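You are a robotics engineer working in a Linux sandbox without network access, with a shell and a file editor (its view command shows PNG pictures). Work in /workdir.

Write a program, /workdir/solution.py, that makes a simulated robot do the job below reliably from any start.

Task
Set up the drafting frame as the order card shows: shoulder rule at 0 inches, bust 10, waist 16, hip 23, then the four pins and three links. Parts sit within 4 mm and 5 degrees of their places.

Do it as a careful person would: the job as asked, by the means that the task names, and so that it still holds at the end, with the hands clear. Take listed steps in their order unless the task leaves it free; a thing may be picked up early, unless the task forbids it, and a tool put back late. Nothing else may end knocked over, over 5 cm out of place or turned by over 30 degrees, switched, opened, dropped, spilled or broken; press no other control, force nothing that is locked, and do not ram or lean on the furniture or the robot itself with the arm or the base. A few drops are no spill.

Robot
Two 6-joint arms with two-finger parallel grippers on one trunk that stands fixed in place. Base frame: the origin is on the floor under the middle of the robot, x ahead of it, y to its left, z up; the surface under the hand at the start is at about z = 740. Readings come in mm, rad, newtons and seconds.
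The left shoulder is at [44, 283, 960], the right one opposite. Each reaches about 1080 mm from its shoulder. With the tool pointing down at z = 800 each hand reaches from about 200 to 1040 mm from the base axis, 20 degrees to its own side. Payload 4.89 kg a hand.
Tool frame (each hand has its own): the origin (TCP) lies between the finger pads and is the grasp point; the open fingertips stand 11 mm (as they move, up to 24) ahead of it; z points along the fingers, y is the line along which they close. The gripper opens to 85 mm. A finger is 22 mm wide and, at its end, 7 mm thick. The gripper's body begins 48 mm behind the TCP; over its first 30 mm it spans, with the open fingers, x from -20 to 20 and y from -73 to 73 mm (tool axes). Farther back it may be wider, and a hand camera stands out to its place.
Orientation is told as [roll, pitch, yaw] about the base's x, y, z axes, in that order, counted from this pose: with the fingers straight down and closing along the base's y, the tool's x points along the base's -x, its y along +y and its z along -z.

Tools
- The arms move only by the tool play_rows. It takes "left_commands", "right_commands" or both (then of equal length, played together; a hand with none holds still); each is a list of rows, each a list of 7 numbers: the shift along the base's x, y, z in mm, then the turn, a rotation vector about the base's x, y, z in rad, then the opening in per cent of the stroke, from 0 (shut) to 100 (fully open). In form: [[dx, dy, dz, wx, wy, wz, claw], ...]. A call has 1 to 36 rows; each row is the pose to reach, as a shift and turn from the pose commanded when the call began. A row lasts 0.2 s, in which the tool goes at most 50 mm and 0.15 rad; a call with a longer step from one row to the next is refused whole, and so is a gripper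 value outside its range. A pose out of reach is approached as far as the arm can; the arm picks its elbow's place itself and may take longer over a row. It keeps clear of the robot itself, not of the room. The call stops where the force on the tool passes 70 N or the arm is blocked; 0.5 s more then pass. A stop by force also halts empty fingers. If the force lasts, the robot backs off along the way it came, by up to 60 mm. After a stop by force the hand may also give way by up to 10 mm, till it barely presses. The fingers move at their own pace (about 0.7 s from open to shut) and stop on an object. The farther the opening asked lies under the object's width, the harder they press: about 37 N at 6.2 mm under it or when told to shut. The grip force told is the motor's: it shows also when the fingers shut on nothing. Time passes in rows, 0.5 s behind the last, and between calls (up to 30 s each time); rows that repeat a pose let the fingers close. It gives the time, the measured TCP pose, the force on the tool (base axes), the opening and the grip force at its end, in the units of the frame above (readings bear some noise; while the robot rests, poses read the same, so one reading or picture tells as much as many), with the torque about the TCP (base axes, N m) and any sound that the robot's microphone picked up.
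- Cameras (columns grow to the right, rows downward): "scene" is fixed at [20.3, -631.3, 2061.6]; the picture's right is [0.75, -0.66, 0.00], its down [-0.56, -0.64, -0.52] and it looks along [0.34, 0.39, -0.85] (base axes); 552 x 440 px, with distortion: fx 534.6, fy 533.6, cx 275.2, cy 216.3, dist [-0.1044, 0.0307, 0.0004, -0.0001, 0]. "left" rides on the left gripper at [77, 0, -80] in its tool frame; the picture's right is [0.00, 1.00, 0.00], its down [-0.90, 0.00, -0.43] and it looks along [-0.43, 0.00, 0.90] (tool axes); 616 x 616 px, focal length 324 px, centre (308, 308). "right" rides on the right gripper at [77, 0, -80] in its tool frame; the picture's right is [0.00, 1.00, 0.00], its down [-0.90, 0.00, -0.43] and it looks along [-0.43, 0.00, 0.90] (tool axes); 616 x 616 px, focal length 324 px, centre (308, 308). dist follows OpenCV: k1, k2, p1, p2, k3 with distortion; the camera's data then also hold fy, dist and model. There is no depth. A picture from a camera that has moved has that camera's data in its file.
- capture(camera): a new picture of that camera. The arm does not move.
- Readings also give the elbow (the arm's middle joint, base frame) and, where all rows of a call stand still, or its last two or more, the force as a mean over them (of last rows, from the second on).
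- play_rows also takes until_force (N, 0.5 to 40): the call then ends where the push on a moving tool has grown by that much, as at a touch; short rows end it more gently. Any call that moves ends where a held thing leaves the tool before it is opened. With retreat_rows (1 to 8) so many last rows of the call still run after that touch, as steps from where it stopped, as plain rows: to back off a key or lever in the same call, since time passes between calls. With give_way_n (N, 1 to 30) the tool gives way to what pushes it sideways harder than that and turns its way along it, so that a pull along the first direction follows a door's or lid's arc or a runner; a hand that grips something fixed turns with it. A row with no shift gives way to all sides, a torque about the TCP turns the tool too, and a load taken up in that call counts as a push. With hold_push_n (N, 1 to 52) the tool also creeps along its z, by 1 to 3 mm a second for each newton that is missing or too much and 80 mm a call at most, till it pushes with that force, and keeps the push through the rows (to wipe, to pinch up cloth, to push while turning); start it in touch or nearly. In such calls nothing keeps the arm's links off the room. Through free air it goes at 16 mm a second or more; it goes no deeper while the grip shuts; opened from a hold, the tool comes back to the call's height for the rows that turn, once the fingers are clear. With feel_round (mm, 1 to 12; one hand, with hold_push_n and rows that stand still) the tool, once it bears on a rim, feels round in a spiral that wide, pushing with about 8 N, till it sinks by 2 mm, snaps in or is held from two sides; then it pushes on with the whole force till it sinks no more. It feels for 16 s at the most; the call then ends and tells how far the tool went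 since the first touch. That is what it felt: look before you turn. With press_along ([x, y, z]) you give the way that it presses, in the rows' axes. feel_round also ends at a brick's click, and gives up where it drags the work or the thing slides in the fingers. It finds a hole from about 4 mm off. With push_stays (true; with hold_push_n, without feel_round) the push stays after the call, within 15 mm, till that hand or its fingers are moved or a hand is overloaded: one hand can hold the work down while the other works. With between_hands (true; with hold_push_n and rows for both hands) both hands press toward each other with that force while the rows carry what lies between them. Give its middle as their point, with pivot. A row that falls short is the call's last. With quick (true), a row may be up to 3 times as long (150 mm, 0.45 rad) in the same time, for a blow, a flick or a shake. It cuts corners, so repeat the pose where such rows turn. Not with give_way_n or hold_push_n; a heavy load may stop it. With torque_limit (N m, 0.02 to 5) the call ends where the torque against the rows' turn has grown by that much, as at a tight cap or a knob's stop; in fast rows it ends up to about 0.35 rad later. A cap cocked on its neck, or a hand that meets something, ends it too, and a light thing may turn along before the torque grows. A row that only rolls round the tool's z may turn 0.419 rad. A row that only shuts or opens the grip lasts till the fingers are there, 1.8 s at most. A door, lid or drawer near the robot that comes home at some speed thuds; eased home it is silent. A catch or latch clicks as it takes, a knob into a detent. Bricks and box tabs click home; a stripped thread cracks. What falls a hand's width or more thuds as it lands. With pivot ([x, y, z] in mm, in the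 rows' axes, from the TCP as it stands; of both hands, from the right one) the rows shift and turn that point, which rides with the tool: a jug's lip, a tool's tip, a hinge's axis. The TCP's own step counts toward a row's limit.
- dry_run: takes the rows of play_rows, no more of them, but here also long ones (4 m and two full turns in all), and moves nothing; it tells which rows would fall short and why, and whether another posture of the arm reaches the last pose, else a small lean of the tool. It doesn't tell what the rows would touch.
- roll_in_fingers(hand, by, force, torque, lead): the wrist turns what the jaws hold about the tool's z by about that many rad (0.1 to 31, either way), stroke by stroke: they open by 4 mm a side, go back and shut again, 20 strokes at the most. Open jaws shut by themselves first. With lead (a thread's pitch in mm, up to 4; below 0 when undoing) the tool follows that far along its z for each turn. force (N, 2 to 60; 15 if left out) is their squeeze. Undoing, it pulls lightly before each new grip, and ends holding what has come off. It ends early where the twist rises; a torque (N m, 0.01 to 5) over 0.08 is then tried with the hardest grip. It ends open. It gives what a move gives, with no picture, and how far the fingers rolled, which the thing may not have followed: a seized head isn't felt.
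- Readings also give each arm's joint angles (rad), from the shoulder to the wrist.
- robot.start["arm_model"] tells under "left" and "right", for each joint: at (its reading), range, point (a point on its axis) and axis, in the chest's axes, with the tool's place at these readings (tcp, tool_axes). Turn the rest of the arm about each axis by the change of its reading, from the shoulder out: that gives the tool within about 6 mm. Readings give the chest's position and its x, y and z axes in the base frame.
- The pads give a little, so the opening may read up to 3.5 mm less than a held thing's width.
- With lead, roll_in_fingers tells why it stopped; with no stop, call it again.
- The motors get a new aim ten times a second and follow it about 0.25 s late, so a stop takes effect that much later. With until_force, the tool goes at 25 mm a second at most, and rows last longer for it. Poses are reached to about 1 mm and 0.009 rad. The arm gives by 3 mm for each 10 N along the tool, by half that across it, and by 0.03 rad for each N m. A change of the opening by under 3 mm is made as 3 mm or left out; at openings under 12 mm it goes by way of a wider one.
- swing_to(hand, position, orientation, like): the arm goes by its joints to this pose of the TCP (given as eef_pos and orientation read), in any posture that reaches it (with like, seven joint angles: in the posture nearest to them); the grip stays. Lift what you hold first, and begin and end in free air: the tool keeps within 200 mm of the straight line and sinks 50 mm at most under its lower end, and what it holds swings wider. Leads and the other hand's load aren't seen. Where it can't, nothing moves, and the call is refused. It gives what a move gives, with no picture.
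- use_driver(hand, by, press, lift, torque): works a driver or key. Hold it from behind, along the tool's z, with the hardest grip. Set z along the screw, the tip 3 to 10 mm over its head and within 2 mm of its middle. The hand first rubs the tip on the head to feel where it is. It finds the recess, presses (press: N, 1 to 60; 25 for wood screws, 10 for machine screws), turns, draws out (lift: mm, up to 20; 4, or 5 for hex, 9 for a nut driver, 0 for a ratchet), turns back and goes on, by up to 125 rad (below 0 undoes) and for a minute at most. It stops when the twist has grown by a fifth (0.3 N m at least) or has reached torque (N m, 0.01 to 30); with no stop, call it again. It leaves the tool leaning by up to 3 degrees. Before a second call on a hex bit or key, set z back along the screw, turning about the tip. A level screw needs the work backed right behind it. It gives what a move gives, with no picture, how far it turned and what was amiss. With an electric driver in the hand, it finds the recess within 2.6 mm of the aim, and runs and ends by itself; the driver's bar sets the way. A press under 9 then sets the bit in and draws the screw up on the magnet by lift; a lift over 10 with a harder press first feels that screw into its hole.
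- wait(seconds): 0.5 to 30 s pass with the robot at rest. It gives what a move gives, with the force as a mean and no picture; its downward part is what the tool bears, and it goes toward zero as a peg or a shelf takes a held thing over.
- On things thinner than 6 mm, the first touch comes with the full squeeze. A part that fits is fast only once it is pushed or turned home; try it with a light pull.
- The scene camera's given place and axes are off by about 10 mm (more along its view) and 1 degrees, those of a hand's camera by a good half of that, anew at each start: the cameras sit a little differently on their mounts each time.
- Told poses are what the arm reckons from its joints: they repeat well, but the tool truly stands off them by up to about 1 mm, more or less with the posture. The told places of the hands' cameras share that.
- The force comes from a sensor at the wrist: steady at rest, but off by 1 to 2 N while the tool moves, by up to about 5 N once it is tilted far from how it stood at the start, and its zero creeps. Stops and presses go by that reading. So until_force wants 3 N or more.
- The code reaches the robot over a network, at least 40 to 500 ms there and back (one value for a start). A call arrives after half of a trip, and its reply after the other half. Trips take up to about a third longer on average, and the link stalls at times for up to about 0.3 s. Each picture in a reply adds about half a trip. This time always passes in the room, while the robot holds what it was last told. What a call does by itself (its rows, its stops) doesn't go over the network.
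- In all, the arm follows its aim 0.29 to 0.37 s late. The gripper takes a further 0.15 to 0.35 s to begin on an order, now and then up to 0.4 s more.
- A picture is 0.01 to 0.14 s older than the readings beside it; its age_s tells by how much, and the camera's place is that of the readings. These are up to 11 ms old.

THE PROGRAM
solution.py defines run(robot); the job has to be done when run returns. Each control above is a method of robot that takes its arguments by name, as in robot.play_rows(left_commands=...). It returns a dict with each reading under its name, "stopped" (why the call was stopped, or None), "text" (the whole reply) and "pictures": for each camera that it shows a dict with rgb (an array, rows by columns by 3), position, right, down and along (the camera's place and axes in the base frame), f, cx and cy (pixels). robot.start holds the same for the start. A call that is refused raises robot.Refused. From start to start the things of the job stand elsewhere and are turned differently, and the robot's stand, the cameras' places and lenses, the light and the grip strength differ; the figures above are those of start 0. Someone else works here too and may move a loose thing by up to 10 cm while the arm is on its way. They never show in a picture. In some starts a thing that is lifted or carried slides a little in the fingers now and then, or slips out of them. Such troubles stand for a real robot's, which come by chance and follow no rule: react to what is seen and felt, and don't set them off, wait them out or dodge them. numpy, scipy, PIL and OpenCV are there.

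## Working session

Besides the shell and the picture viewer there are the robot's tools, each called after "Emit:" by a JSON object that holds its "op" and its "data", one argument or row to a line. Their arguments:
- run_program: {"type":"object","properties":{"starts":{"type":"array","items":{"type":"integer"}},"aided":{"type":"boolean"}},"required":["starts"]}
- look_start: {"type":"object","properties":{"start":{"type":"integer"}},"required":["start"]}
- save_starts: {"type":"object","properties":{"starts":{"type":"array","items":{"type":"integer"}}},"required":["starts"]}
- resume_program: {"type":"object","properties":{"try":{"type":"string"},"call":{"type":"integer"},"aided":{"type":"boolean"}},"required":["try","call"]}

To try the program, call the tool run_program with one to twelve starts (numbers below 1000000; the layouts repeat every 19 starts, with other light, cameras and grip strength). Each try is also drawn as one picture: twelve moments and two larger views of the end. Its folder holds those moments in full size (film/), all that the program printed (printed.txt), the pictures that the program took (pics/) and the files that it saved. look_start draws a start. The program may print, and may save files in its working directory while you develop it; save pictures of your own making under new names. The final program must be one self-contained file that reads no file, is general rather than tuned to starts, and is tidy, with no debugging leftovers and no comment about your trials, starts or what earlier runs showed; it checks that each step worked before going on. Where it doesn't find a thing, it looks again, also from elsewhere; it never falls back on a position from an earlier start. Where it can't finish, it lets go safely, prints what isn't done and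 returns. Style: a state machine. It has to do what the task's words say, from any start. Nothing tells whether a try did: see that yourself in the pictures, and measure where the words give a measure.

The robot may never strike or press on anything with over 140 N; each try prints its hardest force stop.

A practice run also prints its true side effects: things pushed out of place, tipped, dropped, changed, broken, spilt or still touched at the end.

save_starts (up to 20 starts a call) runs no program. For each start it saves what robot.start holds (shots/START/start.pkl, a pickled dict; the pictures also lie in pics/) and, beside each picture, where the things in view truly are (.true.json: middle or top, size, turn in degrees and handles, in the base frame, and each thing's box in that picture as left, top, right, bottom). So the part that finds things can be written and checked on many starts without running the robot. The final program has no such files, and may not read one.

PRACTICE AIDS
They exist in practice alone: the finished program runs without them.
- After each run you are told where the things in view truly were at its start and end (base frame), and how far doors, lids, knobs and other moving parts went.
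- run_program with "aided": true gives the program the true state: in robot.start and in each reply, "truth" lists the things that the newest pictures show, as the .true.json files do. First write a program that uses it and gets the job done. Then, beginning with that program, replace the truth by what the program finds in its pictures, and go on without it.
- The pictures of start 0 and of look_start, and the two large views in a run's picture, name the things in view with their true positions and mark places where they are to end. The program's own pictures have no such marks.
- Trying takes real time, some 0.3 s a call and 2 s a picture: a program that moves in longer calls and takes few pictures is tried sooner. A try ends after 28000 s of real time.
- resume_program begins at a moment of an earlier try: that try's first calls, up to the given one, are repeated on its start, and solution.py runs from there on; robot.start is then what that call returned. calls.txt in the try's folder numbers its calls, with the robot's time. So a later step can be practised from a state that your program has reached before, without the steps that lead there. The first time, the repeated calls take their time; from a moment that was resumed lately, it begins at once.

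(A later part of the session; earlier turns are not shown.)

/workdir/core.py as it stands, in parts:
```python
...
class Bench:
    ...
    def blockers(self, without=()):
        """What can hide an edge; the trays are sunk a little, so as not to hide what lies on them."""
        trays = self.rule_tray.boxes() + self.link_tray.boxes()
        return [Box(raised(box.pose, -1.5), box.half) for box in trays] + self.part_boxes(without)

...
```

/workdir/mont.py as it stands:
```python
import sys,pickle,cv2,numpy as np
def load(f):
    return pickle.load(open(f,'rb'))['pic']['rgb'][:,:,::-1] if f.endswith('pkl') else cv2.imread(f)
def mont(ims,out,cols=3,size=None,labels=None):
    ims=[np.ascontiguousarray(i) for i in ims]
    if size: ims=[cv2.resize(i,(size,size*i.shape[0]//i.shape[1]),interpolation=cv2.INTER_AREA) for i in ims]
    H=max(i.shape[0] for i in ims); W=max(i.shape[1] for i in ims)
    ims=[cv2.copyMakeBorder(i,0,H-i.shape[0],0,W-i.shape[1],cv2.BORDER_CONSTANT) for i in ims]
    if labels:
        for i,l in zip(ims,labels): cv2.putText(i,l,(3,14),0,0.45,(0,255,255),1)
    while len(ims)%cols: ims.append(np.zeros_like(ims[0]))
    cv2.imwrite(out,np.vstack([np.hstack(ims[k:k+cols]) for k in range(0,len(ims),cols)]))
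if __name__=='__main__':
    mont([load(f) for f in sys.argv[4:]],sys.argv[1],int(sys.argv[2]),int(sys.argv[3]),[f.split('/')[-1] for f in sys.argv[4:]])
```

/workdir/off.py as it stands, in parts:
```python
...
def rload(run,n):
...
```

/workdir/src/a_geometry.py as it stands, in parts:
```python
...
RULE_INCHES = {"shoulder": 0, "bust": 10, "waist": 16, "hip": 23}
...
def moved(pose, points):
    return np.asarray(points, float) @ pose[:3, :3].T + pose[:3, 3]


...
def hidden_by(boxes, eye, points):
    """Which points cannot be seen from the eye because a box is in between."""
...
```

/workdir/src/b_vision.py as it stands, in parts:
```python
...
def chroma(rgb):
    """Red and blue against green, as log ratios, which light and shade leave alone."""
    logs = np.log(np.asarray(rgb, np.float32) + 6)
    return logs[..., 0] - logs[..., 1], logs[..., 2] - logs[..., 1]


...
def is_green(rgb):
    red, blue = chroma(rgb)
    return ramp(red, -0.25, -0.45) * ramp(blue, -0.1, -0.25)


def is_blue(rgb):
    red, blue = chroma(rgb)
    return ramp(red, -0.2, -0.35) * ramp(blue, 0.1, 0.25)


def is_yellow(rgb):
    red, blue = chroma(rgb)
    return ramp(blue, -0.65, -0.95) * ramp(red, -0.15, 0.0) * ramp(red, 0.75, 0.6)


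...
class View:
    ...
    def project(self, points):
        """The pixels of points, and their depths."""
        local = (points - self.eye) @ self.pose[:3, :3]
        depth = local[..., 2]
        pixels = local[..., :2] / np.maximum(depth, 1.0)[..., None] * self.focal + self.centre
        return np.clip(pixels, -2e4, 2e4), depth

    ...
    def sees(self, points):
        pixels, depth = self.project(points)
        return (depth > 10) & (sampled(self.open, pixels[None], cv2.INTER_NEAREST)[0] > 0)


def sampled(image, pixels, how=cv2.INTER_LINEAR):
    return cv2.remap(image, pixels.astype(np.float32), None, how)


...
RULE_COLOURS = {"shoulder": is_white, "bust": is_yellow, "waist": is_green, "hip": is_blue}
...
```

```bash
cd /workdir && cat src/f_job.py; cat dev.py; cat build.py
```

```text
# ------------------------------------------------------------------ the job

class State(Enum):
    SURVEY = auto()
    CALIBRATE = auto()
    CHOOSE = auto()
    FIND = auto()
    PLAN = auto()
    APPROACH = auto()
    GRASP = auto()
    CARRY = auto()
    ALIGN = auto()
    LOWER = auto()
    RELEASE = auto()
    VERIFY = auto()
    STRAIGHTEN = auto()
    INSPECT = auto()
    RECOVER = auto()
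    FINISH = auto()


class Mishap(Exception):
    """A step did not go as it should."""


class Step:
    """One line of the order card.  A pin's step takes whichever pin is best to get."""

    def __init__(self, name, kind, rules, part, site):
        self.name, self.kind, self.rules, self.part, self.site = f"{name} {kind}", kind, rules, part, site
        self.done = False
        self.mishaps = 0


# The views from which a camera is calibrated: range, yaw, lean and roll.
CALIBRATION_VIEWS = ((190, -1.3, 0.3, 0.0), (190, -0.5, 0.2, -0.3), (230, 0.0, 0.45, 0.0), (140, 0.0, 0.0, 0.0),
                     (190, 0.0, 0.1, 0.0), (260, 0.6, 0.3, 0.3), (190, 1.3, 0.3, 0.0))
# How far to one side a part is aimed in each try to put it in.
SIDESTEPS = (0.0, 0.0, 1.6, -1.6, 3.0, -3.0)
MOST_MISHAPS = 12
MOST_PINCHES = 4
MOST_SKEW = 2.2
HOVER = 6.0


class Job:
    def __init__(self, robot):
        self.robot = robot
        self.troubles = (Mishap, robot.Refused, np.linalg.LinAlgError, cv2.error)
        self.bench = Bench()
        self.arms = {side: Arm(robot, side) for side in ("right", "left")}
        self.planner = Planner(self.bench, self.arms)
        self.arm = self.arms["left"]
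        self.steps = [Step(name, "rule", {name}, rule, functools.partial(self.rule_site, name))
                      for name, rule in self.bench.rules.items()]
        self.steps += [Step(name, "pin", {name}, None, functools.partial(self.pin_site, name))
                       for name in self.bench.rules]
        self.steps += [Step(name, "link", set(ends[:2]), self.bench.links[name],
                            functools.partial(self.link_site, *ends)) for name, *ends in LINK_ORDER]
        self.step = self.part = self.move = self.held = self.target = self.last_seen = None
        self.final = self.inspected = False
        self.shunned, self.doubts = [], []
        self.pinches = dict.fromkeys(self.bench.rules, 0)
        self.tries = self.other_mishaps = 0

    def run(self):
        state = State.SURVEY
        while state:
            try:
                state = getattr(self, state.name.lower())()
            except self.troubles as trouble:
                print(f"{self.step.name if self.step else state.name.lower()}: {trouble}")
                state = State.RECOVER

    # Where the parts belong

    def rule_site(self, name):
        within = shift(STUD_X[0] - RULE_STUD_HOLES[0], station_y(RULE_INCHES[name]), RULE_SIZE[2] / 2)
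        return Site(self.bench.board.pose @ within, self.bench.board, STUD_HEIGHT)

    def pin_site(self, name):
        rule = self.bench.rules[name]
        return Site(rule.pose @ shift(PIN_PLACES[name], 0, RULE_SIZE[2] / 2 + PIN_COLLAR),
                    rule, PIN_SHORT - PIN_COLLAR)

    def link_site(self, first, second, layer):
        start, end = (place_of(self.pin_site(name).pose) for name in (first, second))
        pose = shift(*(start + end) / 2) @ spin("z", np.arctan2(*(end - start)[1::-1]))
        return Site(raised(pose, PIN_COLLAR + (layer + 0.5) * LINK_HEIGHT), None,
                    PIN_LONG - PIN_COLLAR - layer * LINK_HEIGHT)

    def skew(self, name):
        """How far the play on the studs has let a rule's pin hole swing aside."""
        rule = self.bench.rules[name]
        if not rule.placed:
            return 0.0
        return abs(moved(inverse(self.rule_site(name).pose) @ rule.pose, (PIN_PLACES[name], 0, 0))[1])

    def rule_to_straighten(self):
        return next((name for name, count in self.pinches.items()
                     if count < MOST_PINCHES and self.skew(name) > MOST_SKEW), None)

    # Moving and looking

    def travel(self, goal):
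        carried = (self.part, self.held) if self.held is not None else ()
        way = self.planner.route(self.arm, goal, *carried)
        if way is None:
            raise Mishap("no free way")
        stopped = self.arm.follow(way, *((28.0, 0.1) if carried else ()))
        if stopped:
            raise Mishap(stopped)

    def descend(self, tool):
        """Feel the way in with open fingers, from a pose behind that of the grip."""
        arm = self.arm
        arm.go(tool @ shift(z=-38))
        if arm.feel(tool, 6):
            if distance(arm.pose(), tool) > 3:
                raise Mishap("the fingers met something on the way down")
            arm.go(placed_at(tool, place_of(arm.pose())) @ shift(z=-1))

    def park(self):
        self.travel(placed_at(DOWN, self.arm.base + (300, 220 * self.arm.sign, 20)))

    def use(self, arm):
        """Change arms.  They measure a little differently, so all poses go along with the board's."""
        change = np.eye(4)
        if arm is not self.arm:
            self.park()
            self.arm = arm
            if arm.board is not None:
                change = arm.board @ inverse(self.bench.board.pose)
                for thing in self.bench.things():
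                    thing.pose = None if thing.pose is None else change @ thing.pose
        return change

    def look_at(self, target, range_, *angles):
        """A list with the view of a target, or an empty one where the arm cannot get there."""
        pose = self.arm.view_pose(np.asarray(target), range_, *angles)
        if pose is None or self.planner.route(self.arm, pose) is None:
            return []
        self.arm.opening = FULL_GAP
        self.travel(pose)
        return [self.arm.look()]

    def look_across(self, target):
        """A slanting view of a target, at right angles to the hand's present one."""
        yaw = self.arm.yaw_and_tilt(self.arm.pose())[0]
        outward = np.arctan2(*(target - self.arm.base)[1::-1])
        return self.look_at(target, 190, yaw + np.pi / 2 * (1 if yaw < outward else -1), 12 * DEGREE)

    def views_of(self, spot):
        """Views of a place from two sides, taken by the nearer arm."""
        self.use(max(self.arms.values(), key=lambda arm: 150 * (arm is self.arm)
                     - np.linalg.norm(arm.base[:2] - spot[:2])))
        spot = np.array([*spot[:2], self.bench.table() + 15])
        return [view for way in (1, -1) for view in self.look_at(spot + way * np.array([-65, 55, 0]), 270)]

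    # Measuring

    def measure_held(self, view):
        """Find how the part sits between the fingers; it may have slid or turned on the pads.

        One picture tells little of depth, so that is kept unless the part has clearly moved.
        """
        if not -4.5 < self.arm.gap() - self.move.grip.width < 2:
            raise Mishap("the part is not between the fingers")
        tool, part = self.arm.pose(), self.part
        guess = tool @ self.held
        if part.kind == "pin":
            sight = moved(inverse(tool), view.eye) - place_of(self.held)
            pivot = placed_at(tool @ spin("y", np.arctan2(sight[0], sight[2])), place_of(guess))
            kept, loose = (2, 0.5, 0.03, 0.005, 0.004, 0.005), (4, 0.5, 0.4, 0.005, 0.15, 0.005)
            slides, turns = (0, -4, 4), (0, -0.3, 0.3, -0.6, 0.6)
        else:
            pivot = tool @ shift(z=fingertip(self.move.grip.width) - 4)
            kept, loose = (3, 0.5, 0.3, 0.01, 0.02, 0.01), (5, 0.5, 2, 0.02, 0.05, 0.01)
            slides, turns = (0, -10, 10, -20, 20), (0, -0.1, 0.1, -0.2, 0.2)
        blockers, evidence = self.bench.blockers([part]), part.shape.evidence
        best = fit(part.shape, [view], guess, kept, 3, blockers, pivot)
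        if evidence(best) < 0.6:
            other = max((fit(part.shape, [view], pivot @ shift(x) @ spin("y", turn) @ inverse(pivot) @ guess,
                             loose, 4, blockers, pivot) for x in slides for turn in turns), key=evidence)
            if evidence(other) > evidence(best) + 0.22:
                best = other
        if evidence(best) < 0.4:
            raise Mishap("the part cannot be made out in the hand")
        self.held = inverse(tool) @ best.pose

    def site_in(self, views, pose):
        """A site's pose put right by where the views show the thing that it lies on."""
        site, part = self.move.site, self.part
        if not site.entry:
            return pose
        points = moved(pose, key_points(part))
        point = points[np.argmin(np.linalg.norm(points - views[0].eye, axis=1))]
        anchor = site.anchor or min(self.bench.rules.values(),
                                    key=lambda rule: abs(moved(inverse(rule.pose), point)[1]))
        blockers = self.bench.part_boxes([anchor, part])
        blockers += part.shape.boxes(pose if self.held is None else self.arm.pose() @ self.held)
        found = fit(anchor.shape, views, anchor.pose, (2, 2, 0.7, 0.003, 0.003, 0.006), 6, blockers,
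                    pivot=placed_at(anchor.pose, point))
        if found.seen() < 25 or found.support() < 0.4:
            raise Mishap(f"the {anchor.name} is not where it was")
        change = found.pose @ inverse(anchor.pose)
        if part.kind == "rule":
            return levelled(change @ pose)
        return shift(*(moved(change, point) - point)) @ pose

    def note_skew(self, name, views):
        """Take note of how a rule is turned on its studs, if the views show that."""
        rule, middle = self.bench.rules[name], shift(np.mean(RULE_STUD_HOLES))
        studs = self.rule_site(name).pose @ middle
        found = self.bench.refit(rule, views, rule.pose, (1, 1, 0.7, 0.003, 0.003, 0.02), 7, pivot=studs)
        if found.seen() > 60 and found.support() > 0.5:
            x, y, _ = moved(inverse(studs) @ found.pose, (PIN_PLACES[name], 0, 0))
            rule.pose = studs @ spin("z", np.arctan2(y, x)) @ inverse(middle)
            for step in self.steps:
                if step.done and step.kind != "rule" and name in step.rules:
                    step.part.pose = step.site().pose

    def is_seated(self, part, views, goal):
        spread = (0.5, 0.5, 3, 0.01, 0.01, 0.001) if part.kind == "pin" else (2, 2, 3, 0.02, 0.03, 0.01)
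        found = self.bench.refit(part, views, goal, spread, 4)
        beside, above = misfit(part, found.pose, goal)
        return part.shape.evidence(found) > 0.45 and beside < 2.5 and abs(above) < 3

    def sidestep(self, pose):
        """The aim of the present try: aside from a pose in the way that the pictures tell least about."""
        side, tool = SIDESTEPS[self.tries], self.arm.pose()
        if self.part.kind == "link":
            near, far = key_points(self.part)
            return pose @ shift(near[0]) @ spin("z", side / (far[0] - near[0])) @ shift(-near[0])
        return shift(*(0.8 * side * unit(tool[:3, 0] * (1, 1, 0)))) @ pose

    # The states

    def survey(self):
        """Find the board roughly, by its cloth."""
        views = [View(self.robot.start["pictures"][side], FULL_GAP) for side in self.arms]
        self.use(self.arms["right"])
        for x, y in ((700, 0), (620, -250), (620, 200), (800, -100)):
            views += self.look_at((x, y, NOMINAL_TABLE), 430, 0.0, 0.0)
            self.bench.board.pose = self.bench.spot_cloth(views)
            if self.bench.board.pose is not None:
                return State.CALIBRATE
        raise Mishap("the board was not found")

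    def calibrate(self):
        """Find how each hand's camera sits, and where that arm sees the board."""
        waiting = [arm for arm in self.arms.values() if arm.board is None]
        if not waiting:
            return State.CHOOSE
        self.use(waiting[0])
        arm, board = self.arm, self.bench.board.pose
        spot = moved(board, (10 + 15 * self.other_mishaps, 140 * arm.sign, 0))
        views = [view for angles in CALIBRATION_VIEWS for view in self.look_at(spot, *angles)]
        arm.correction, spot[2], error = calibrate(views, spot)
        if error > 0.8:
            raise Mishap("the camera could not be calibrated")
        views += self.look_at(moved(board, (-110, 240 * arm.sign, 0)), 200)
        arm.board = self.bench.find_board(views, placed_at(board, (*place_of(board)[:2], spot[2])))
        if arm.board is None:
            raise Mishap("the board's scale was not found")
        self.bench.board.pose = arm.board
        return State.CALIBRATE

    def choose(self):
        """Take up the next line of the order card; the frame is inspected before and after the links."""
        self.step = self.part = self.move = self.last_seen = None
        self.shunned = []
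        waiting = [step for step in self.steps if not step.done]
        if self.rule_to_straighten():
            return State.STRAIGHTEN
        if not self.inspected and len(waiting) in (0, len(LINK_ORDER)):
            return State.INSPECT
        if not waiting:
            return State.FINISH
        self.step, self.inspected = waiting[0], False
        return State.PLAN if self.candidates() else State.FIND

    def candidates(self):
        parts = self.bench.pins if self.step.kind == "pin" else [self.step.part]
        return [part for part in parts if part.pose is not None and not part.placed]

    def find(self):
        """Look where the part was last seen, then where such parts lie, then all over the table."""
        board = self.bench.board.pose
        home = moved(board, (0, 480, 0) if self.step.kind == "rule" else (-20, -490, 0))
        first = home if self.last_seen is None else self.last_seen
        others = [moved(board, (x, y, 0)) for x in (-140, 90) for y in range(-750, 751, 250)]
        others.sort(key=lambda spot: np.linalg.norm(spot - first))
        for spot in [first] + [home] * (first is not home) + others:
            views = self.views_of(spot)
            if views:
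                self.bench.update(views, spot)
            if self.candidates():
                return State.PLAN
        self.step.mishaps += MOST_MISHAPS // 2
        raise Mishap("it was not found")

    def plan(self):
        """Choose the part, the arm, the grip, and the place to bring it to."""
        goal = self.step.site()
        parts = sorted(self.candidates(), key=lambda part: -abs(part.pose[2, 2]))
        plans = []
        for part in parts:
            self.part, self.last_seen = part, place_of(part.pose)
            if not plans or abs(part.pose[2, 2]) > 0.7:
                plans += [(move, part) for move in [self.planner.plan(part, goal, self.shunned)] if move]
        if not plans:
            raise Mishap("there is no way to take it to its place")
        self.move, self.part = min(plans, key=lambda plan: plan[0].cost + 0.5 * (plan[0].arm is not self.arm))
        self.final, self.last_seen = self.move.site is goal, place_of(self.part.pose)
        change = self.use(self.move.arm)
        self.move = self.move._replace(pick=change @ self.move.pick, place=change @ self.move.place)
        return State.APPROACH

    def approach(self):
        """Come close, and see whether the part is still there."""
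        arm, part, grip = self.arm, self.part, self.move.grip
        arm.opening = grip.gap
        self.travel(self.move.pick @ grip.pose @ shift(z=-48))
        found = self.bench.refit_at_rest(part, [arm.look()], part.pose, 5)
        if part.shape.evidence(found) < 0.5:
            raise Mishap("it is no longer where it was")
        change = found.pose @ inverse(part.pose)
        far = distance(found.pose, part.pose) > 3
        part.pose = found.pose
        if far:
            return State.PLAN
        self.move = self.move._replace(pick=change @ self.move.pick)
        return State.GRASP

    def grasp(self):
        arm, part, grip = self.arm, self.part, self.move.grip
        self.descend(self.move.pick @ grip.pose)
        arm.set_gap(0)
        if not -4.5 < arm.gap() - grip.width < 2:
            raise Mishap("the fingers did not close on it")
        self.held, part.pose = inverse(arm.pose()) @ self.move.pick, None
        self.held[1, 3] = inverse(grip.pose)[1, 3]
        stopped = arm.go(raised(arm.commanded(), 26), speed=8)
        if stopped:
            raise Mishap(stopped)
        self.measure_held(arm.look())
        self.tries = 0
        return State.CARRY

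    def carry(self):
        self.target = self.move.place
        self.travel(raised(self.target, self.move.site.entry + HOVER + 4) @ inverse(self.held))
        return State.ALIGN

    def align(self):
        """Bring the part over its site, going by pictures that show both."""
        arm, site = self.arm, self.move.site
        for look in range(5):
            view = arm.look()
            self.measure_held(view)
            self.target = self.sidestep(self.site_in([view], self.move.place))
            hover = raised(self.target, site.entry + HOVER)
            beside, above = misfit(self.part, arm.pose() @ self.held, hover)
            tilt = np.linalg.norm(turn_between(arm.pose() @ self.held, hover))
            if not site.entry or (beside < 0.6 + 0.15 * look and abs(above) < 5 and tilt < 0.03):
                return State.LOWER
            arm.settle(hover @ inverse(self.held), moved(self.held, key_points(self.part)), 0.5)
        raise Mishap("it could not be brought over its place")

    def lower(self):
        """Lower the part until it bears, and see how deep it has gone."""
        arm, site = self.arm, self.move.site
        height = (arm.pose() @ self.held)[2, 3] - self.target[2, 3]
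        start = arm.commanded()
        arm.go(raised(start, -height - 2), speed=2.5, until_force=6)
        self.measure_held(arm.look())
        beside, above = misfit(self.part, arm.pose() @ self.held, self.target)
        allowed = (0.3 + 0.05 * self.tries) * site.entry + 0.5 * self.move.grip.short
        if not site.entry or (above < allowed and beside < 3.5):
            return State.RELEASE
        self.tries += 1
        arm.go(start, speed=8)
        if self.tries == len(SIDESTEPS):
            raise Mishap("it does not go in")
        return State.ALIGN

    def release(self):
        """Stop pressing, so that the fingers drag nothing along, then open and draw back."""
        arm = self.arm
        self.part.pose, self.held = arm.pose() @ self.held, None
        self.last_seen = place_of(self.part.pose)
        arm.go(raised(arm.commanded(), max(arm.pose()[2, 3] - arm.commanded()[2, 3], 0) + 1.2))
        arm.set_gap(self.move.grip.gap)
        arm.go(raised(arm.commanded(), 50), speed=15)
        return State.VERIFY

    def verify(self):
        """See that the part lies on its site; in doubt, look from a second side."""
        part, views = self.part, [self.arm.look()]
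        if not self.move.site.entry:
            found = self.bench.refit_at_rest(part, views, part.pose, 5)
            if part.shape.evidence(found) < 0.45:
                raise Mishap("it does not lie where it was put")
            part.pose = found.pose
            return State.PLAN
        seat = self.move.place
        if not self.is_seated(part, views, self.site_in(views, seat)):
            views += self.look_across(place_of(seat))
            if not self.is_seated(part, views, self.site_in(views, seat)):
                raise Mishap("it is not seated")
        part.pose = seat
        if not self.final:
            return State.PLAN
        self.step.part, self.step.done, part.placed = part, True, True
        for name in self.step.rules:
            self.note_skew(name, views)
        return State.CHOOSE

    def straighten(self):
        """Close the fingers round a rule that has swung on its studs, which pushes it back into line."""
        name = self.rule_to_straighten()
        self.pinches[name] += 1
        pinch = self.planner.pinch(self.bench.rules[name], self.rule_site(name).pose, name)
        if pinch is None:
            raise Mishap(f"the {name} rule cannot be reached")
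        arm, grip = pinch
        self.use(arm)
        tool = self.rule_site(name).pose @ grip.pose
        arm.opening = grip.gap
        self.travel(tool @ shift(z=-48))
        self.descend(tool)
        arm.set_gap(grip.width - 3)
        arm.set_gap(grip.gap)
        arm.go(raised(arm.commanded(), 50), speed=15)
        self.note_skew(name, [arm.look()])
        return State.CHOOSE

    def inspect(self):
        """Look over the frame.  A part that is amiss is put in anew, unless another one lies on it."""
        self.inspected, self.doubts = True, []
        amiss = []
        for side in (self.arm.sign, -self.arm.sign):
            views = self.views_of(moved(self.bench.board.pose, (70, 165 * side, 0)))
            for step in self.steps:
                if not (views and step.done and side * moved(inverse(self.bench.board.pose),
                                                             place_of(step.part.pose))[1] > 0):
                    continue
                if step.kind == "rule":
                    self.note_skew(*step.rules, views)
                if not (step.kind == "pin" and self.bears_others(step)
                        or self.is_seated(step.part, views, step.part.pose)
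                        or self.is_seated(step.part, self.look_across(place_of(step.part.pose))
                                          + views, step.part.pose)):
                    amiss.append(step)
        for step in sorted(amiss, key=self.steps.index, reverse=True):
            step.mishaps += 1
            if self.bears_others(step) or step.mishaps > MOST_MISHAPS:
                self.doubts.append(f"the {step.name} may not be seated")
            else:
                step.done, step.part.placed, step.part.pose = False, False, None
        return State.CHOOSE

    def bears_others(self, step):
        return any(other.done and other.rules & step.rules for other in self.steps[self.steps.index(step) + 1:])

    def recover(self):
        """After a mishap: get the hand free and empty, and look for the part anew."""
        try:
            self.free_hand()
        except self.troubles as trouble:
            print(f"recover: {trouble}")
        self.held = None
        if self.step is None:
            self.other_mishaps += 1
            if self.other_mishaps > MOST_MISHAPS // 2:
                return State.FINISH
            return State.SURVEY if self.bench.board.pose is None else State.CALIBRATE
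        if self.move is not None:
            self.shunned.append((self.move.arm.side, self.move.grip.pose))
        if self.part is not None:
            self.part.pose = None
        self.part = self.move = None
        self.step.mishaps += 1
        return State.FINISH if self.step.mishaps > MOST_MISHAPS else State.FIND

    def free_hand(self):
        """Put a held part back where it was taken, or else down where it is; then open and rise."""
        arm = self.arm
        if self.held is not None and arm.gap() > 3:
            way = self.planner.route(arm, raised(self.move.pick, 22) @ inverse(self.held), self.part, self.held)
            if way:
                arm.follow(way, 28.0, 0.1)
            if arm.gap() > 3:
                arm.go(raised(arm.commanded(), -100), speed=4, until_force=5)
                arm.go(raised(arm.commanded(), 1.2))
        if self.held is not None:
            self.last_seen = place_of(arm.pose() @ self.held)
        if arm.opening < arm.gap() + 2:
            arm.set_gap(min(max(arm.gap(), LINK_WIDTH) + 10, FULL_GAP))
        arm.go(raised(arm.commanded(), max(self.bench.table() + 110 - arm.commanded()[2, 3], 1)), speed=15)

    def finish(self):
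        """Take the hand away and tell what is left undone."""
        try:
            self.park()
        except self.troubles as trouble:
            print(f"The arm stays where it is: {trouble}")
        left = [step.name for step in self.steps if not step.done] + self.doubts
        left += [f"the {name} rule lies askew" for name in self.bench.rules if self.skew(name) > 4]
        print("Not done: " + ", ".join(left) if left else "The drafting frame is set up.")


def run(robot):
    Job(robot).run()


# ======================= DEV HOOKS
import pickle, time, os, traceback
np.set_printoptions(suppress=True, linewidth=220, precision=2)
def pp(p): return 'None' if p is None else '%s r%s' % (np.round(p[:3,3],1), np.round(Rotation.from_matrix(p[:3,:3]).as_euler('xyz',degrees=True),1))
DEV = dict(n=0, truth=None, fits=[], job=None, stop=None)
_look = Arm.look
def look(self):
    robot = self.robot
    class R:
        def capture(s, camera):
            r = robot.capture(camera=camera); DEV['truth'] = r.get('truth'); DEV['pic'] = r['pictures'][camera]; return r
    self.robot = R()
    try: v = _look(self)
    finally: self.robot = robot
    DEV['n'] += 1; v.n = DEV['n']; job = DEV['job']
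    pic = {k: x for k, x in DEV['pic'].items() if k != 'rgb'}
    pic['jpg'] = cv2.imencode('.png', DEV['pic']['rgb'])[1]
    pickle.dump(dict(pic=pic, told=v.told, corr=self.correction, gap=v.gap, tool=self.pose(), truth=DEV['truth'], side=self.side, state=DEV.get('state'),
                     step=job.step and job.step.name, held=job.held, part=job.part and job.part.name, target=job.target,
                     things=[(t.name, t.pose, t.placed) for t in job.bench.things()]), open('v%03d.pkl' % v.n, 'wb'))
    print('   [view %d %s]' % (v.n, self.side))
    return v
Arm.look = look
_play = Arm.play
def play(self, poses, **o):
    r = _play(self, poses, **o)
    e = inverse(self.commanded()) @ self.pose()
    if r or o or DEV.get('state') in ('ALIGN', 'LOWER', 'GRASP', 'PRESS'):
        print('    play n=%d %s -> %s t=%.0f tcp %s err %s %s F %s gap %.1f' % (len(poses), o or '', r, self.reading['t'], np.round(place_of(self.pose()), 1), np.round(place_of(self.pose()) - place_of(poses[-1]), 1),
              np.round(1000 * turn_between(poses[-1], self.pose())), np.array(self.reading[self.side + '_contact_force']), self.gap()))
    return r
Arm.play = play
def fs(F): return ' '.join('%s:%d/%.2f' % (n, F.seen(n), F.support(n)) for n in np.unique(F.names))
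_fit = fit
def fit(shape, views, *a, **k):
    F = _fit(shape, views, *a, **k); DEV['fits'].append((shape, views, F)); return F
def truth_of(name, near):
    key = {'pin': 'width pin', 'board': 'drafting board', 'rule tray': 'rule board', 'link tray': 'link board'}.get(name, name)
    c = [t for t in DEV['truth'] or [] if key in t['name']]
    if not c or near is None: return ''
    t = min(c, key=lambda t: np.linalg.norm(np.array(t['centre']) - near[:3, 3]))
    return 'TRUE %s turn %s tilt %s' % (t['centre'], t.get('yaw'), t.get('tilt'))
def wrap(cls, name, after):
    f = getattr(cls, name)
    def g(self, *a, **k):
        DEV['fits'] = []; t = time.process_time(); r = 'EXC'
        try:
            r = f(self, *a, **k); return r
        finally:
            try: after(self, r, time.process_time() - t, *a)
            except Exception: traceback.print_exc()
    setattr(cls, name, g)
def best(): return DEV['fits'][0][2]
wrap(Job, 'measure_held', lambda s, r, t, v: print('    held', r or '', pp(inverse(s.move.grip.pose) @ inverse(s.held) if 0 else s.move.grip.pose @ s.held), '| world', pp(s.arm.pose() @ s.held), '|', DEV['fits'] and fs(best()), DEV['fits'] and '%d/%.2f' % (len(DEV['fits']), max(s.part.shape.evidence(x[2]) for x in DEV['fits'])), truth_of(s.part.name, s.arm.pose() @ s.held)))
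wrap(Job, 'site_in', lambda s, r, t, v, p: DEV['fits'] and print('    site', 'EXC' if isinstance(r, str) else pp(inverse(p) @ r), fs(best())))
_misfit = misfit
def misfit(part, a, b):
    r = _misfit(part, a, b); print('    misfit', np.round(r, 2), pp(inverse(b) @ a)); return r
wrap(Job, 'note_skew', lambda s, r, t, n, v: print('    skew', n, '%.1f' % s.skew(n)))
def upd(s, r, t, *a):
    print('    update %.1fs' % t)
    for x in s.things():
        if x.pose is not None and not x.placed: print('      ', x.name, pp(x.pose), x.pose[:3, 2] if x.kind == 'pin' else '', truth_of(x.name, x.pose))
wrap(Bench, 'update', upd)
wrap(Planner, 'plan', lambda s, r, t, part, *a: print('    plan %.1fs' % t, part.name, r if r is None or isinstance(r, str) else 'cost %.1f %s grip %s gap %d pick %s place %s entry %s' % (r.cost, r.arm.side, pp(r.grip.pose), r.grip.gap, pp(r.pick), pp(r.place), r.site.entry)))
_calibrate = calibrate
def calibrate(v, s):
    r = _calibrate(v, s); print('    calib', len(v), pp(r[0]), r[1:]); return r
wrap(Bench, 'find_board', lambda s, r, t, *a: print('    board', pp(r), truth_of('board', r)))
_refit = Bench.refit
def refit(self, part, views, *a, **k):
    F = _refit(self, part, views, *a, **k)
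    if DEV.get('state') in ('APPROACH', 'VERIFY', 'INSPECT', 'STRAIGHTEN'): print('    refit', part.name, pp(F.pose), fs(F), truth_of(part.name, F.pose))
    return F
Bench.refit = refit
for st in State:
    if hasattr(Job, st.name.lower()):
        def mk(st, f):
            def g(self):
                DEV['state'] = st.name
                print('%s %s t=%.0f' % (st.name, self.step.name if self.step and st is not State.CHOOSE else '', self.arm.reading['t']))
                return f(self)
            return g
        setattr(Job, st.name.lower(), mk(st, getattr(Job, st.name.lower())))
def run(robot):
    DEV['job'] = job = Job(robot)
    t = time.time()
    try: job.run()
    except Exception: print(traceback.format_exc())
    print('real', time.time() - t, 'cpu', time.process_time())
import sys,glob
src=''.join(open(f).read().rstrip('\n')+'\n\n' for f in sorted(glob.glob('/workdir/src/[a-y]_*.py'))).rstrip('\n')+'\n'
open('/workdir/core.py','w').write(src)
if len(sys.argv)>1:
    tail=''.join(open(f).read() for f in sys.argv[1:] if f!='final')
    open('/workdir/solution.py','w').write(src+tail)
```

```bash
cd /workdir && sed -n 190,290p src/b_vision.py; cat mis.sh ln.sh log.sh show.py off.py t4.py t7.py; ls; ls tries 2>/dev/null
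```

```text
    for angle in angles:
        cos, sin = np.cos(angle), np.sin(angle)
        to_chart = np.array([[cos, sin, 0.0], [-sin, cos, 0.0]])
        to_chart[:, 2] = middle - to_chart[:, :2] @ (side / 2, side / 2)
        turned = cv2.warpAffine(layers, to_chart, (side, side),
                                flags=cv2.INTER_LINEAR | cv2.WARP_INVERSE_MAP)

        def mean_over(rows, columns):
            sums = cv2.blur(turned, (columns, rows), borderType=cv2.BORDER_CONSTANT)
            return sums[..., 0] / np.maximum(sums[..., 1], 0.1), sums[..., 1]

        inside, covered = mean_over(length - 1, width - 1)
        flank, cap = mean_over(length, rim)[0], mean_over(rim, width)[0]
        flanks = [np.roll(flank, way * ((width + rim) // 2 + 1), axis=1) for way in (-1, 1)]
        caps = [np.roll(cap, way * ((length + rim) // 2 + 1), axis=0) for way in (-1, 1)]
        score = (inside - 0.25 * (sum(flanks) + sum(caps))) * ramp(covered, 0.1, coverage)
        for _ in range(count):
            _, best, _, (column, row) = cv2.minMaxLoc(score)
            x, y = to_chart @ (column, row, 1)
            found.append((best, shift(*chart.point(y, x)) @ spin("z", angle)))
            score[max(row - length // 2, 0):row + length // 2,
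                  max(column - width // 2, 0):column + width // 2 + 1] = 0
    kept = []
    for score, pose in sorted(found, key=lambda item: -item[0]):
        offsets = [np.abs(place_of(inverse(other) @ pose)[:2]) for _, other in kept]
        if len(kept) < count and all((offset > (size[0] / 2, 0.75 * size[1])).any() for offset in offsets):
            kept.append((score, pose))
    return kept


# ------------------------------------------------------------------ camera calibration

def cloth_matches(views, chart, half, search):
    """Pixel pairs (view, pixel, other view, pixel) that show the same spot of the cloth."""
    maps = []
    for view in views:
        image, seen = chart.lay(view, cv2.GaussianBlur(view.image, (0, 0), 0.8 * chart.step))
        cloth = cv2.morphologyEx((is_cloth(image) > 0.5).astype(np.uint8), cv2.MORPH_CLOSE,
                                 np.ones((int(32 / chart.step) | 1,) * 2, np.uint8))
        usable = cv2.erode(cloth * seen, np.ones((2 * half + 1,) * 2, np.uint8), borderValue=0)
        light = np.log(image[..., 1] + 10)
        light -= cv2.GaussianBlur(light, (0, 0), 6 / chart.step)
        maps.append((cv2.GaussianBlur(light, (0, 0), 0.8 / chart.step), usable))
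    wide = half + search
    spots = itertools.product(*(range(wide, n - wide, int(26 / chart.step)) for n in chart.points.shape[:2]))
    pairs = []
    for (row, column), (a, b) in itertools.product(spots, itertools.combinations(range(len(views)), 2)):
        if not (maps[a][1][row, column] and maps[b][1][row, column]):
            continue
        patch = maps[a][0][row - half:row + half + 1, column - half:column + half + 1]
        window = maps[b][0][row - wide:row + wide + 1, column - wide:column + wide + 1]
        match = cv2.matchTemplate(window, patch, cv2.TM_CCOEFF_NORMED)
        _, best, _, (j, i) = cv2.minMaxLoc(match)
        if best < 0.6 or not (0 < i < 2 * search and 0 < j < 2 * search):
            continue
        top = match[i - 1:i + 2, j - 1:j + 2].astype(float)
        slope = np.array([top[2, 1] - top[0, 1], top[1, 2] - top[1, 0]]) / 2
        mixed = (top[2, 2] + top[0, 0] - top[0, 2] - top[2, 0]) / 4
        curve = [[top[2, 1] + top[0, 1] - 2 * best, mixed], [mixed, top[1, 2] + top[1, 0] - 2 * best]]
        fine = np.clip(-np.linalg.lstsq(curve, slope, rcond=None)[0], -1, 1)
        other = chart.point(row + i - search + fine[0], column + j - search + fine[1])
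        pairs.append((a, *views[a].project(chart.points[row, column])[0], b, *views[b].project(other)[0]))
    return np.array(pairs).reshape(-1, 6)


def calibrate(views, spot):
    """How a hand's camera really sits, from views of the cloth around a spot.

    Returns the correction of its told pose, the cloth's height and the error left in mm.
    """
    unknowns = np.array([0, 0, 0, 0, 0, 0, spot[2]], float)

    def mismatch(values, pairs):
        ends = np.zeros((2, len(pairs), 3))
        for number, view in enumerate(views):
            pose = view.told @ twist(values[:6])
            for end in (0, 1):
                own = pairs[:, 3 * end] == number
                ends[end, own] = view.on_level(pairs[own, 3 * end + 1:3 * end + 3], values[6], pose)
        return (ends[0] - ends[1])[:, :2].ravel()

    for step, half, search in ((1.5, 16, 22), (0.7, 20, 6), (0.5, 24, 3)):
        pairs = cloth_matches(views, Chart((*spot[:2], unknowns[6]), (200, 220), step), half, search)
        if len(pairs) < 40:
            return np.eye(4), spot[2], np.inf
        for scale in (6 * step, 2 * step, 0.5 * step):
            unknowns = least_squares(mismatch, unknowns, loss="cauchy", f_scale=scale, args=(pairs,),
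                                     x_scale=[1, 1, 1, 0.005, 0.005, 0.005, 1]).x
        for view in views:
            view.remount(twist(unknowns[:6]))
    error = np.median(np.hypot(*mismatch(unknowns, pairs).reshape(-1, 2).T))
    return twist(unknowns[:6]), unknowns[6], error


# ------------------------------------------------------------------ shapes and their outlines

Edge = namedtuple("Edge", "name points tangents outward test")
ENDS = ("near end", "far end")


def flat_edge(name, points, outward, height, test):
#!/bin/bash
# mis.sh run : mishaps, plans and retries
for d in runs/$1*; do echo "== $d"; grep -nE "^[a-z][a-z ]*: |^STRAIGHTEN|^Not done|^The |Traceback|Error|TOUCH|force on the tool" $d/printed.txt | sed 's/stopped in row \([0-9]*\) ([a-z]* hand): the force on the tool changed[^=]*t=/TOUCH\1 t=/; s/  */ /g' | cut -c1-${W:-170} | uniq -f1 | head -${N:-30}; done
#!/bin/bash
# ln.sh run from to (line numbers)
f=$(ls -d runs/$1*|head -1)/printed.txt
sed -n "$2,$3p" $f | grep -vE "play n=[0-9]*  -> None|^ +(board|rule tray|link tray|(long|medium|short) link) \[" | sed 's/stopped in row \([0-9]*\) ([a-z]* hand): the force on the tool changed[^=]*t=/TOUCH\1 t=/; s/  */ /g; s/\[ /[/g; s/TRUE/T/; s/-0\. /0 /g; s/\. / /g; s/\.\]/]/g; s/\.0,/,/g; s/\.0\]/]/g' | cut -c1-${W:-200}
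#!/bin/bash
# log.sh run from to  (compact)
f=$(ls -d runs/$1*)/printed.txt
sed -n "/$2/,/${3:-ZZZZ}/p" $f | grep -v "play n=[0-9]*  -> None" | sed 's/stopped in row \([0-9]*\) ([a-z]* hand): the force on the tool changed[^=]*t=/TOUCH\1 t=/; s/  */ /g; s/\[ /[/g; s/TRUE/T/' | cut -c1-${W:-190}
# show.py run cols size n1 n2 ... ; env RAW=1 no overlay; CROP=x,y,w
import sys,os
from off import *
ims=[]
for n in sys.argv[4:]:
    run=sys.argv[1]
    if ':' in n: run,n=n.split(':')
    v=rload(run,int(n)); k=2
    im=cv2.resize(np.ascontiguousarray(v.rgb[:,:,::-1]),None,fx=k,fy=k,interpolation=cv2.INTER_CUBIC)
    if not os.environ.get('RAW'):
        ov=np.zeros_like(im)
        for t in v.B.things():
            if t.pose is not None: draw(v,t.shape,t.pose,ov,k=k,col=(1,255,1))
        if v.d['held'] is not None: draw(v,shape_of(v.B,v.d['part']),v.d['tool']@v.d['held'],ov,k=k,col=(255,255,1))
        if not os.environ.get('CROP'): ov=cv2.dilate(ov,np.ones((2,2),np.uint8))
        im[ov.any(-1)]=ov[ov.any(-1)]
        e=cv2.morphologyEx(cv2.resize(v.open,None,fx=k,fy=k),cv2.MORPH_GRADIENT,np.ones((2,2),np.uint8))>0
        im[e]=(0,0,200)
    if os.environ.get('CROP'):
        x,y,w=map(int,os.environ['CROP'].split(',')); im=cv2.resize(im[k*y:k*(y+w),k*x:k*(x+w)],(int(sys.argv[3]),)*2,interpolation=cv2.INTER_CUBIC)
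    else: im=cv2.resize(im,(int(sys.argv[3]),)*2,interpolation=cv2.INTER_AREA)
    cv2.putText(im,'%s %s %s %s'%(run,n,v.d['state'],v.d['step']),(3,14),0,.45,(0,255,255),1)
    ims.append(im)
mont(ims,'tmp/m.png',int(sys.argv[2]))
import pickle,json,glob,cv2,numpy as np,time
import core as C
from core import *
from mont import mont
np.set_printoptions(suppress=True,linewidth=200,precision=2)
HE=pickle.load(open('tmp/he0.pkl','rb'))
def vload(f,side,corr=True):
    d=pickle.load(open(f,'rb')); v=View(d['pic'],d['r'].get(side+'_finger_gap',85.)); v.rgb=d['pic']['rgb']
    if corr: v.remount(twist(HE[side][:6]))
    return v
def draw(view,shape,pose,im=None,k=1,col=(0,255,0)):
    if im is None: im=cv2.resize(np.ascontiguousarray(view.image.astype(np.uint8)[:,:,::-1]),None,fx=k,fy=k,interpolation=cv2.INTER_CUBIC)
    for e in shape.edges(view,pose):
        if len(e.points)==0: continue
        px,d=view.project(moved(pose,e.points))
        for (u,v),dd in zip(px,d):
            if dd>10: cv2.circle(im,(int(round((u+.5)*k-.5)),int(round((v+.5)*k-.5))),0,col,-1)
    return im
def pp(p): return '%s rpy %s'%(np.round(p[:3,3],1),np.round(Rotation.from_matrix(p[:3,:3]).as_euler('xyz',degrees=True),2))
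def rload(run,n):
    if not run.startswith('runs'): run=sorted(glob.glob('runs/%s*'%run))[0]
    d=pickle.load(open('%s/v%03d.pkl'%(run,n),'rb')); pic=dict(d['pic']); pic['rgb']=cv2.imdecode(pic['jpg'],1)
    v=View(pic,d['gap']); v.told=d['told']; v.remount(d['corr']); v.d=d; v.rgb=pic['rgb']
    B=Bench(); named={t.name:t for t in B.things()}
    for name,pose,placed in d['things']:
        if name=='pin': t=Thing('pin','pin',PIN); B.pins.append(t)
        else: t=named[name]
        t.pose,t.placed=pose,placed
    v.B=B
    return v
def shape_of(B,name): return PIN if name=='pin' else next(t.shape for t in B.things() if t.name==name)
from off import *
import sys,re
run=sys.argv[1]
txt=open(sorted(glob.glob('runs/%s*'%run))[0]+'/printed.txt').read()
for m in re.finditer(r'\[view (\d+) \w+\]\n   \[view (\d+) \w+\]\n    update',txt):
    vs=[rload(run,int(n)) for n in m.groups()]
    B=vs[0].B; B.pins=[p for p in B.pins if p.placed]
    c=(vs[0].eye+vs[1].eye)/2
    B.update(vs,c)
    print(m.groups(),[(np.round(p.pose[:3,3]).tolist(),round(p.pose[2,2],1)) for p in B.pins])
# in-hand pin fits offline: kept vs loose, from the grip's nominal pose
import sys
from off import *
def fs(F): return ' '.join('%s:%d/%.2f' % (n, F.seen(n), F.support(n)) for n in np.unique(F.names))
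run=sys.argv[1]
for n in map(int,sys.argv[2:]):
    ref=n
    v=rload(run,n); d=v.d
    held=d['held'] if not (75<=n<=78) else rload(run,73).d['held']
    tool=d['tool']; guess=tool@held
    sight = moved(inverse(tool), v.eye) - place_of(held)
    pivot = placed_at(tool @ spin("y", np.arctan2(sight[0], sight[2])), place_of(guess))
    kept, loose = (2, 0.5, 0.03, 0.005, 0.004, 0.005), (4, 0.5, 0.4, 0.005, 0.15, 0.005)
    bl=v.B.blockers([])
    b=fit(PIN,[v],guess,kept,3,bl,pivot)
    print(n,d['state'],'kept %.2f'%PIN.evidence(b),pp(inverse(guess)@b.pose),fs(b))
    fits=[fit(PIN,[v],pivot @ shift(x) @ spin("y", turn) @ inverse(pivot) @ guess,loose,4,bl,pivot) for x in (0,-4,4) for turn in (0,-.3,.3,-.6,.6)]
    fits.sort(key=lambda f:-PIN.evidence(f))
    last=None
    k=0
    for f in fits:
        if last is None or np.linalg.norm(turn_between(last,f.pose))>.05:
            print('      %.2f'%PIN.evidence(f),pp(inverse(guess)@f.pose),fs(f)); last=f.pose; k+=1
            if k==2: break
all_truth.txt
base.py
build.py
core.py
dev.py
ln.sh
log.sh
m1.py
m2.py
m3.py
m4.py
m5.py
m6.py
m7.py
mis.sh
mont.py
off.py
pics
proto.py
runs
shots
show.py
solution.py
src
start0
t1.py
t2.py
t3.py
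t4.py
t5.py
t6.py
t7.py
tmp
```

```bash
cd /workdir && ls runs; cat > t8.py <<'EOF'
from off import *
import sys
# chroma of points on known rules
data={k:[] for k in RULE_INCHES}
for run in sorted(glob.glob('runs/00[67]*')):
    for f in sorted(glob.glob(run+'/v*.pkl'))[16::3]:
        v=rload(run,int(f[-7:-4]))
        for name,r in v.B.rules.items():
            pose=r.pose
            if v.d['part']==r.name and v.d['held'] is not None: pose=v.d['tool']@v.d['held']
            if pose is None or (not r.placed and v.d['part']!=r.name): continue
            pts=moved(pose,[(x,y,5) for x in np.arange(-155,156,10) for y in (-14.5,14.5)])
            ok=v.sees(pts)&~hidden_by(v.B.blockers([r]),v.eye,pts)
            if ok.sum():
                c=sampled(v.image,v.project(pts[ok])[0][None])[0]
                data[name].append(np.column_stack([c,np.full(len(c),int(run.split('start')[1]))]))
import pickle
pickle.dump({k:np.vstack(v) for k,v in data.items()},open('tmp/cols.pkl','wb'))
im=np.full((900,900,3),40,np.uint8)
for k,v in data.items():
    v=np.vstack(v); r,b=chroma(v[:,:3])
    for x,y,c in zip(r,b,v): cv2.circle(im,(int(450+200*x),int(450-200*y)),1,(int(c[2]),int(c[1]),int(c[0])),-1)
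for g in np.arange(-2,2.1,.5):
    cv2.line(im,(int(450+200*g),0),(int(450+200*g),900),(90,90,90) if g else (160,160,160)); cv2.line(im,(0,int(450+200*g)),(900,int(450+200*g)),(90,90,90) if g else (160,160,160))
cv2.imwrite('tmp/m.png',im)
EOF
python3 t8.py
```

```text
002_start0
003_start0
004_start0
005_start0
006_start0
007_start1
007_start2
007_start3
007_start9
```

View /workdir/tmp/m.png

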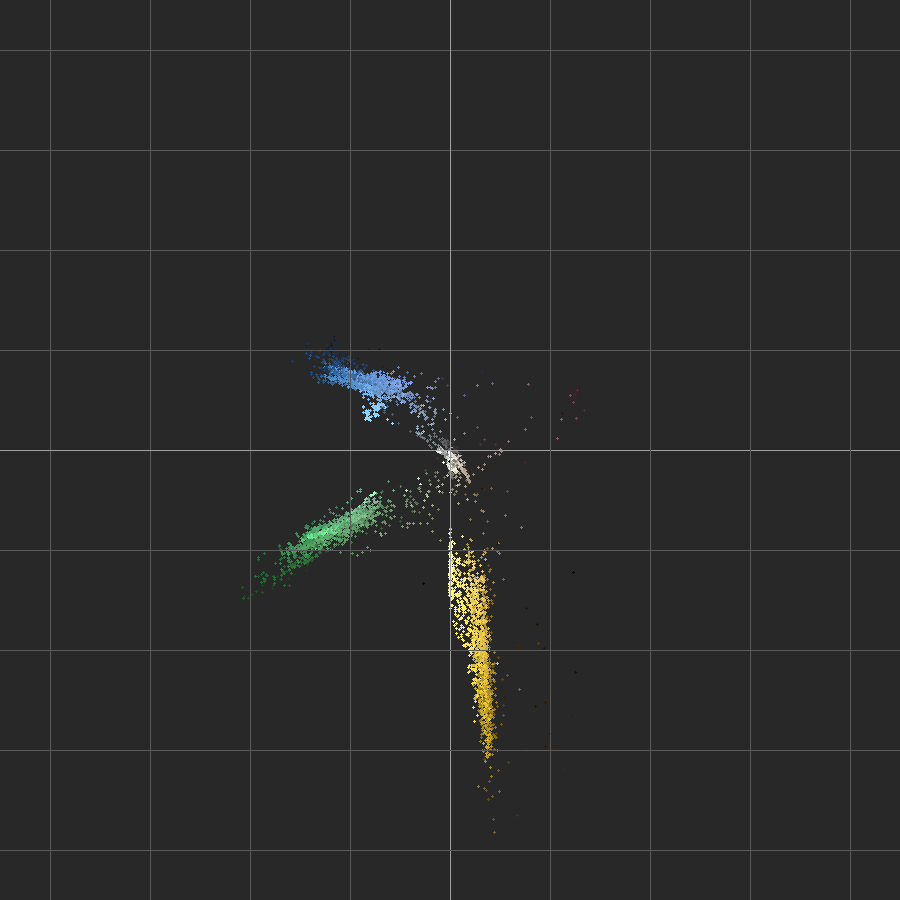

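```bash
cd /workdir && cat > t9.py <<'EOF'
from off import *
d=pickle.load(open('tmp/cols.pkl','rb'))
def wg(rgb,k): return rgb-np.maximum(rgb.min(axis=-1,keepdims=True)-k,0)
for name in ('bust','waist','hip'):
    c=RULE_COLOURS[name]; v=d[name][:,:3].astype(np.float32)
    print(name,[ '%.3f'%np.mean(c(wg(v,k))<0.3) for k in (255,70,55,40,30)], 'white fp',['%.3f'%np.mean(c(wg(d['shoulder'][:,:3].astype(np.float32),k))>0.2) for k in (255,70,55,40,30)])
ims=[]
for run,n in (('007_start9',41),('007_start9',42),('007_start9',17),('007_start1',17),('007_start3',17),('007_start2',17)):
    v=rload(run,n)
    a=wg(v.image,45)
    ims+=[cv2.resize(v.rgb[:,:,::-1],(380,380)),cv2.resize((255*np.dstack([is_blue(a),is_green(a),is_yellow(a)])).astype(np.uint8),(380,380))]
mont(ims,'tmp/m.png',4)
EOF
python3 t9.py
```

```text
bust ['0.288', '0.098', '0.070', '0.055', '0.051'] white fp ['0.002', '0.002', '0.002', '0.002', '0.002']
waist ['0.093', '0.078', '0.072', '0.065', '0.059'] white fp ['0.000', '0.000', '0.000', '0.000', '0.000']
hip ['0.105', '0.068', '0.059', '0.049', '0.045'] white fp ['0.005', '0.005', '0.005', '0.005', '0.005']
```

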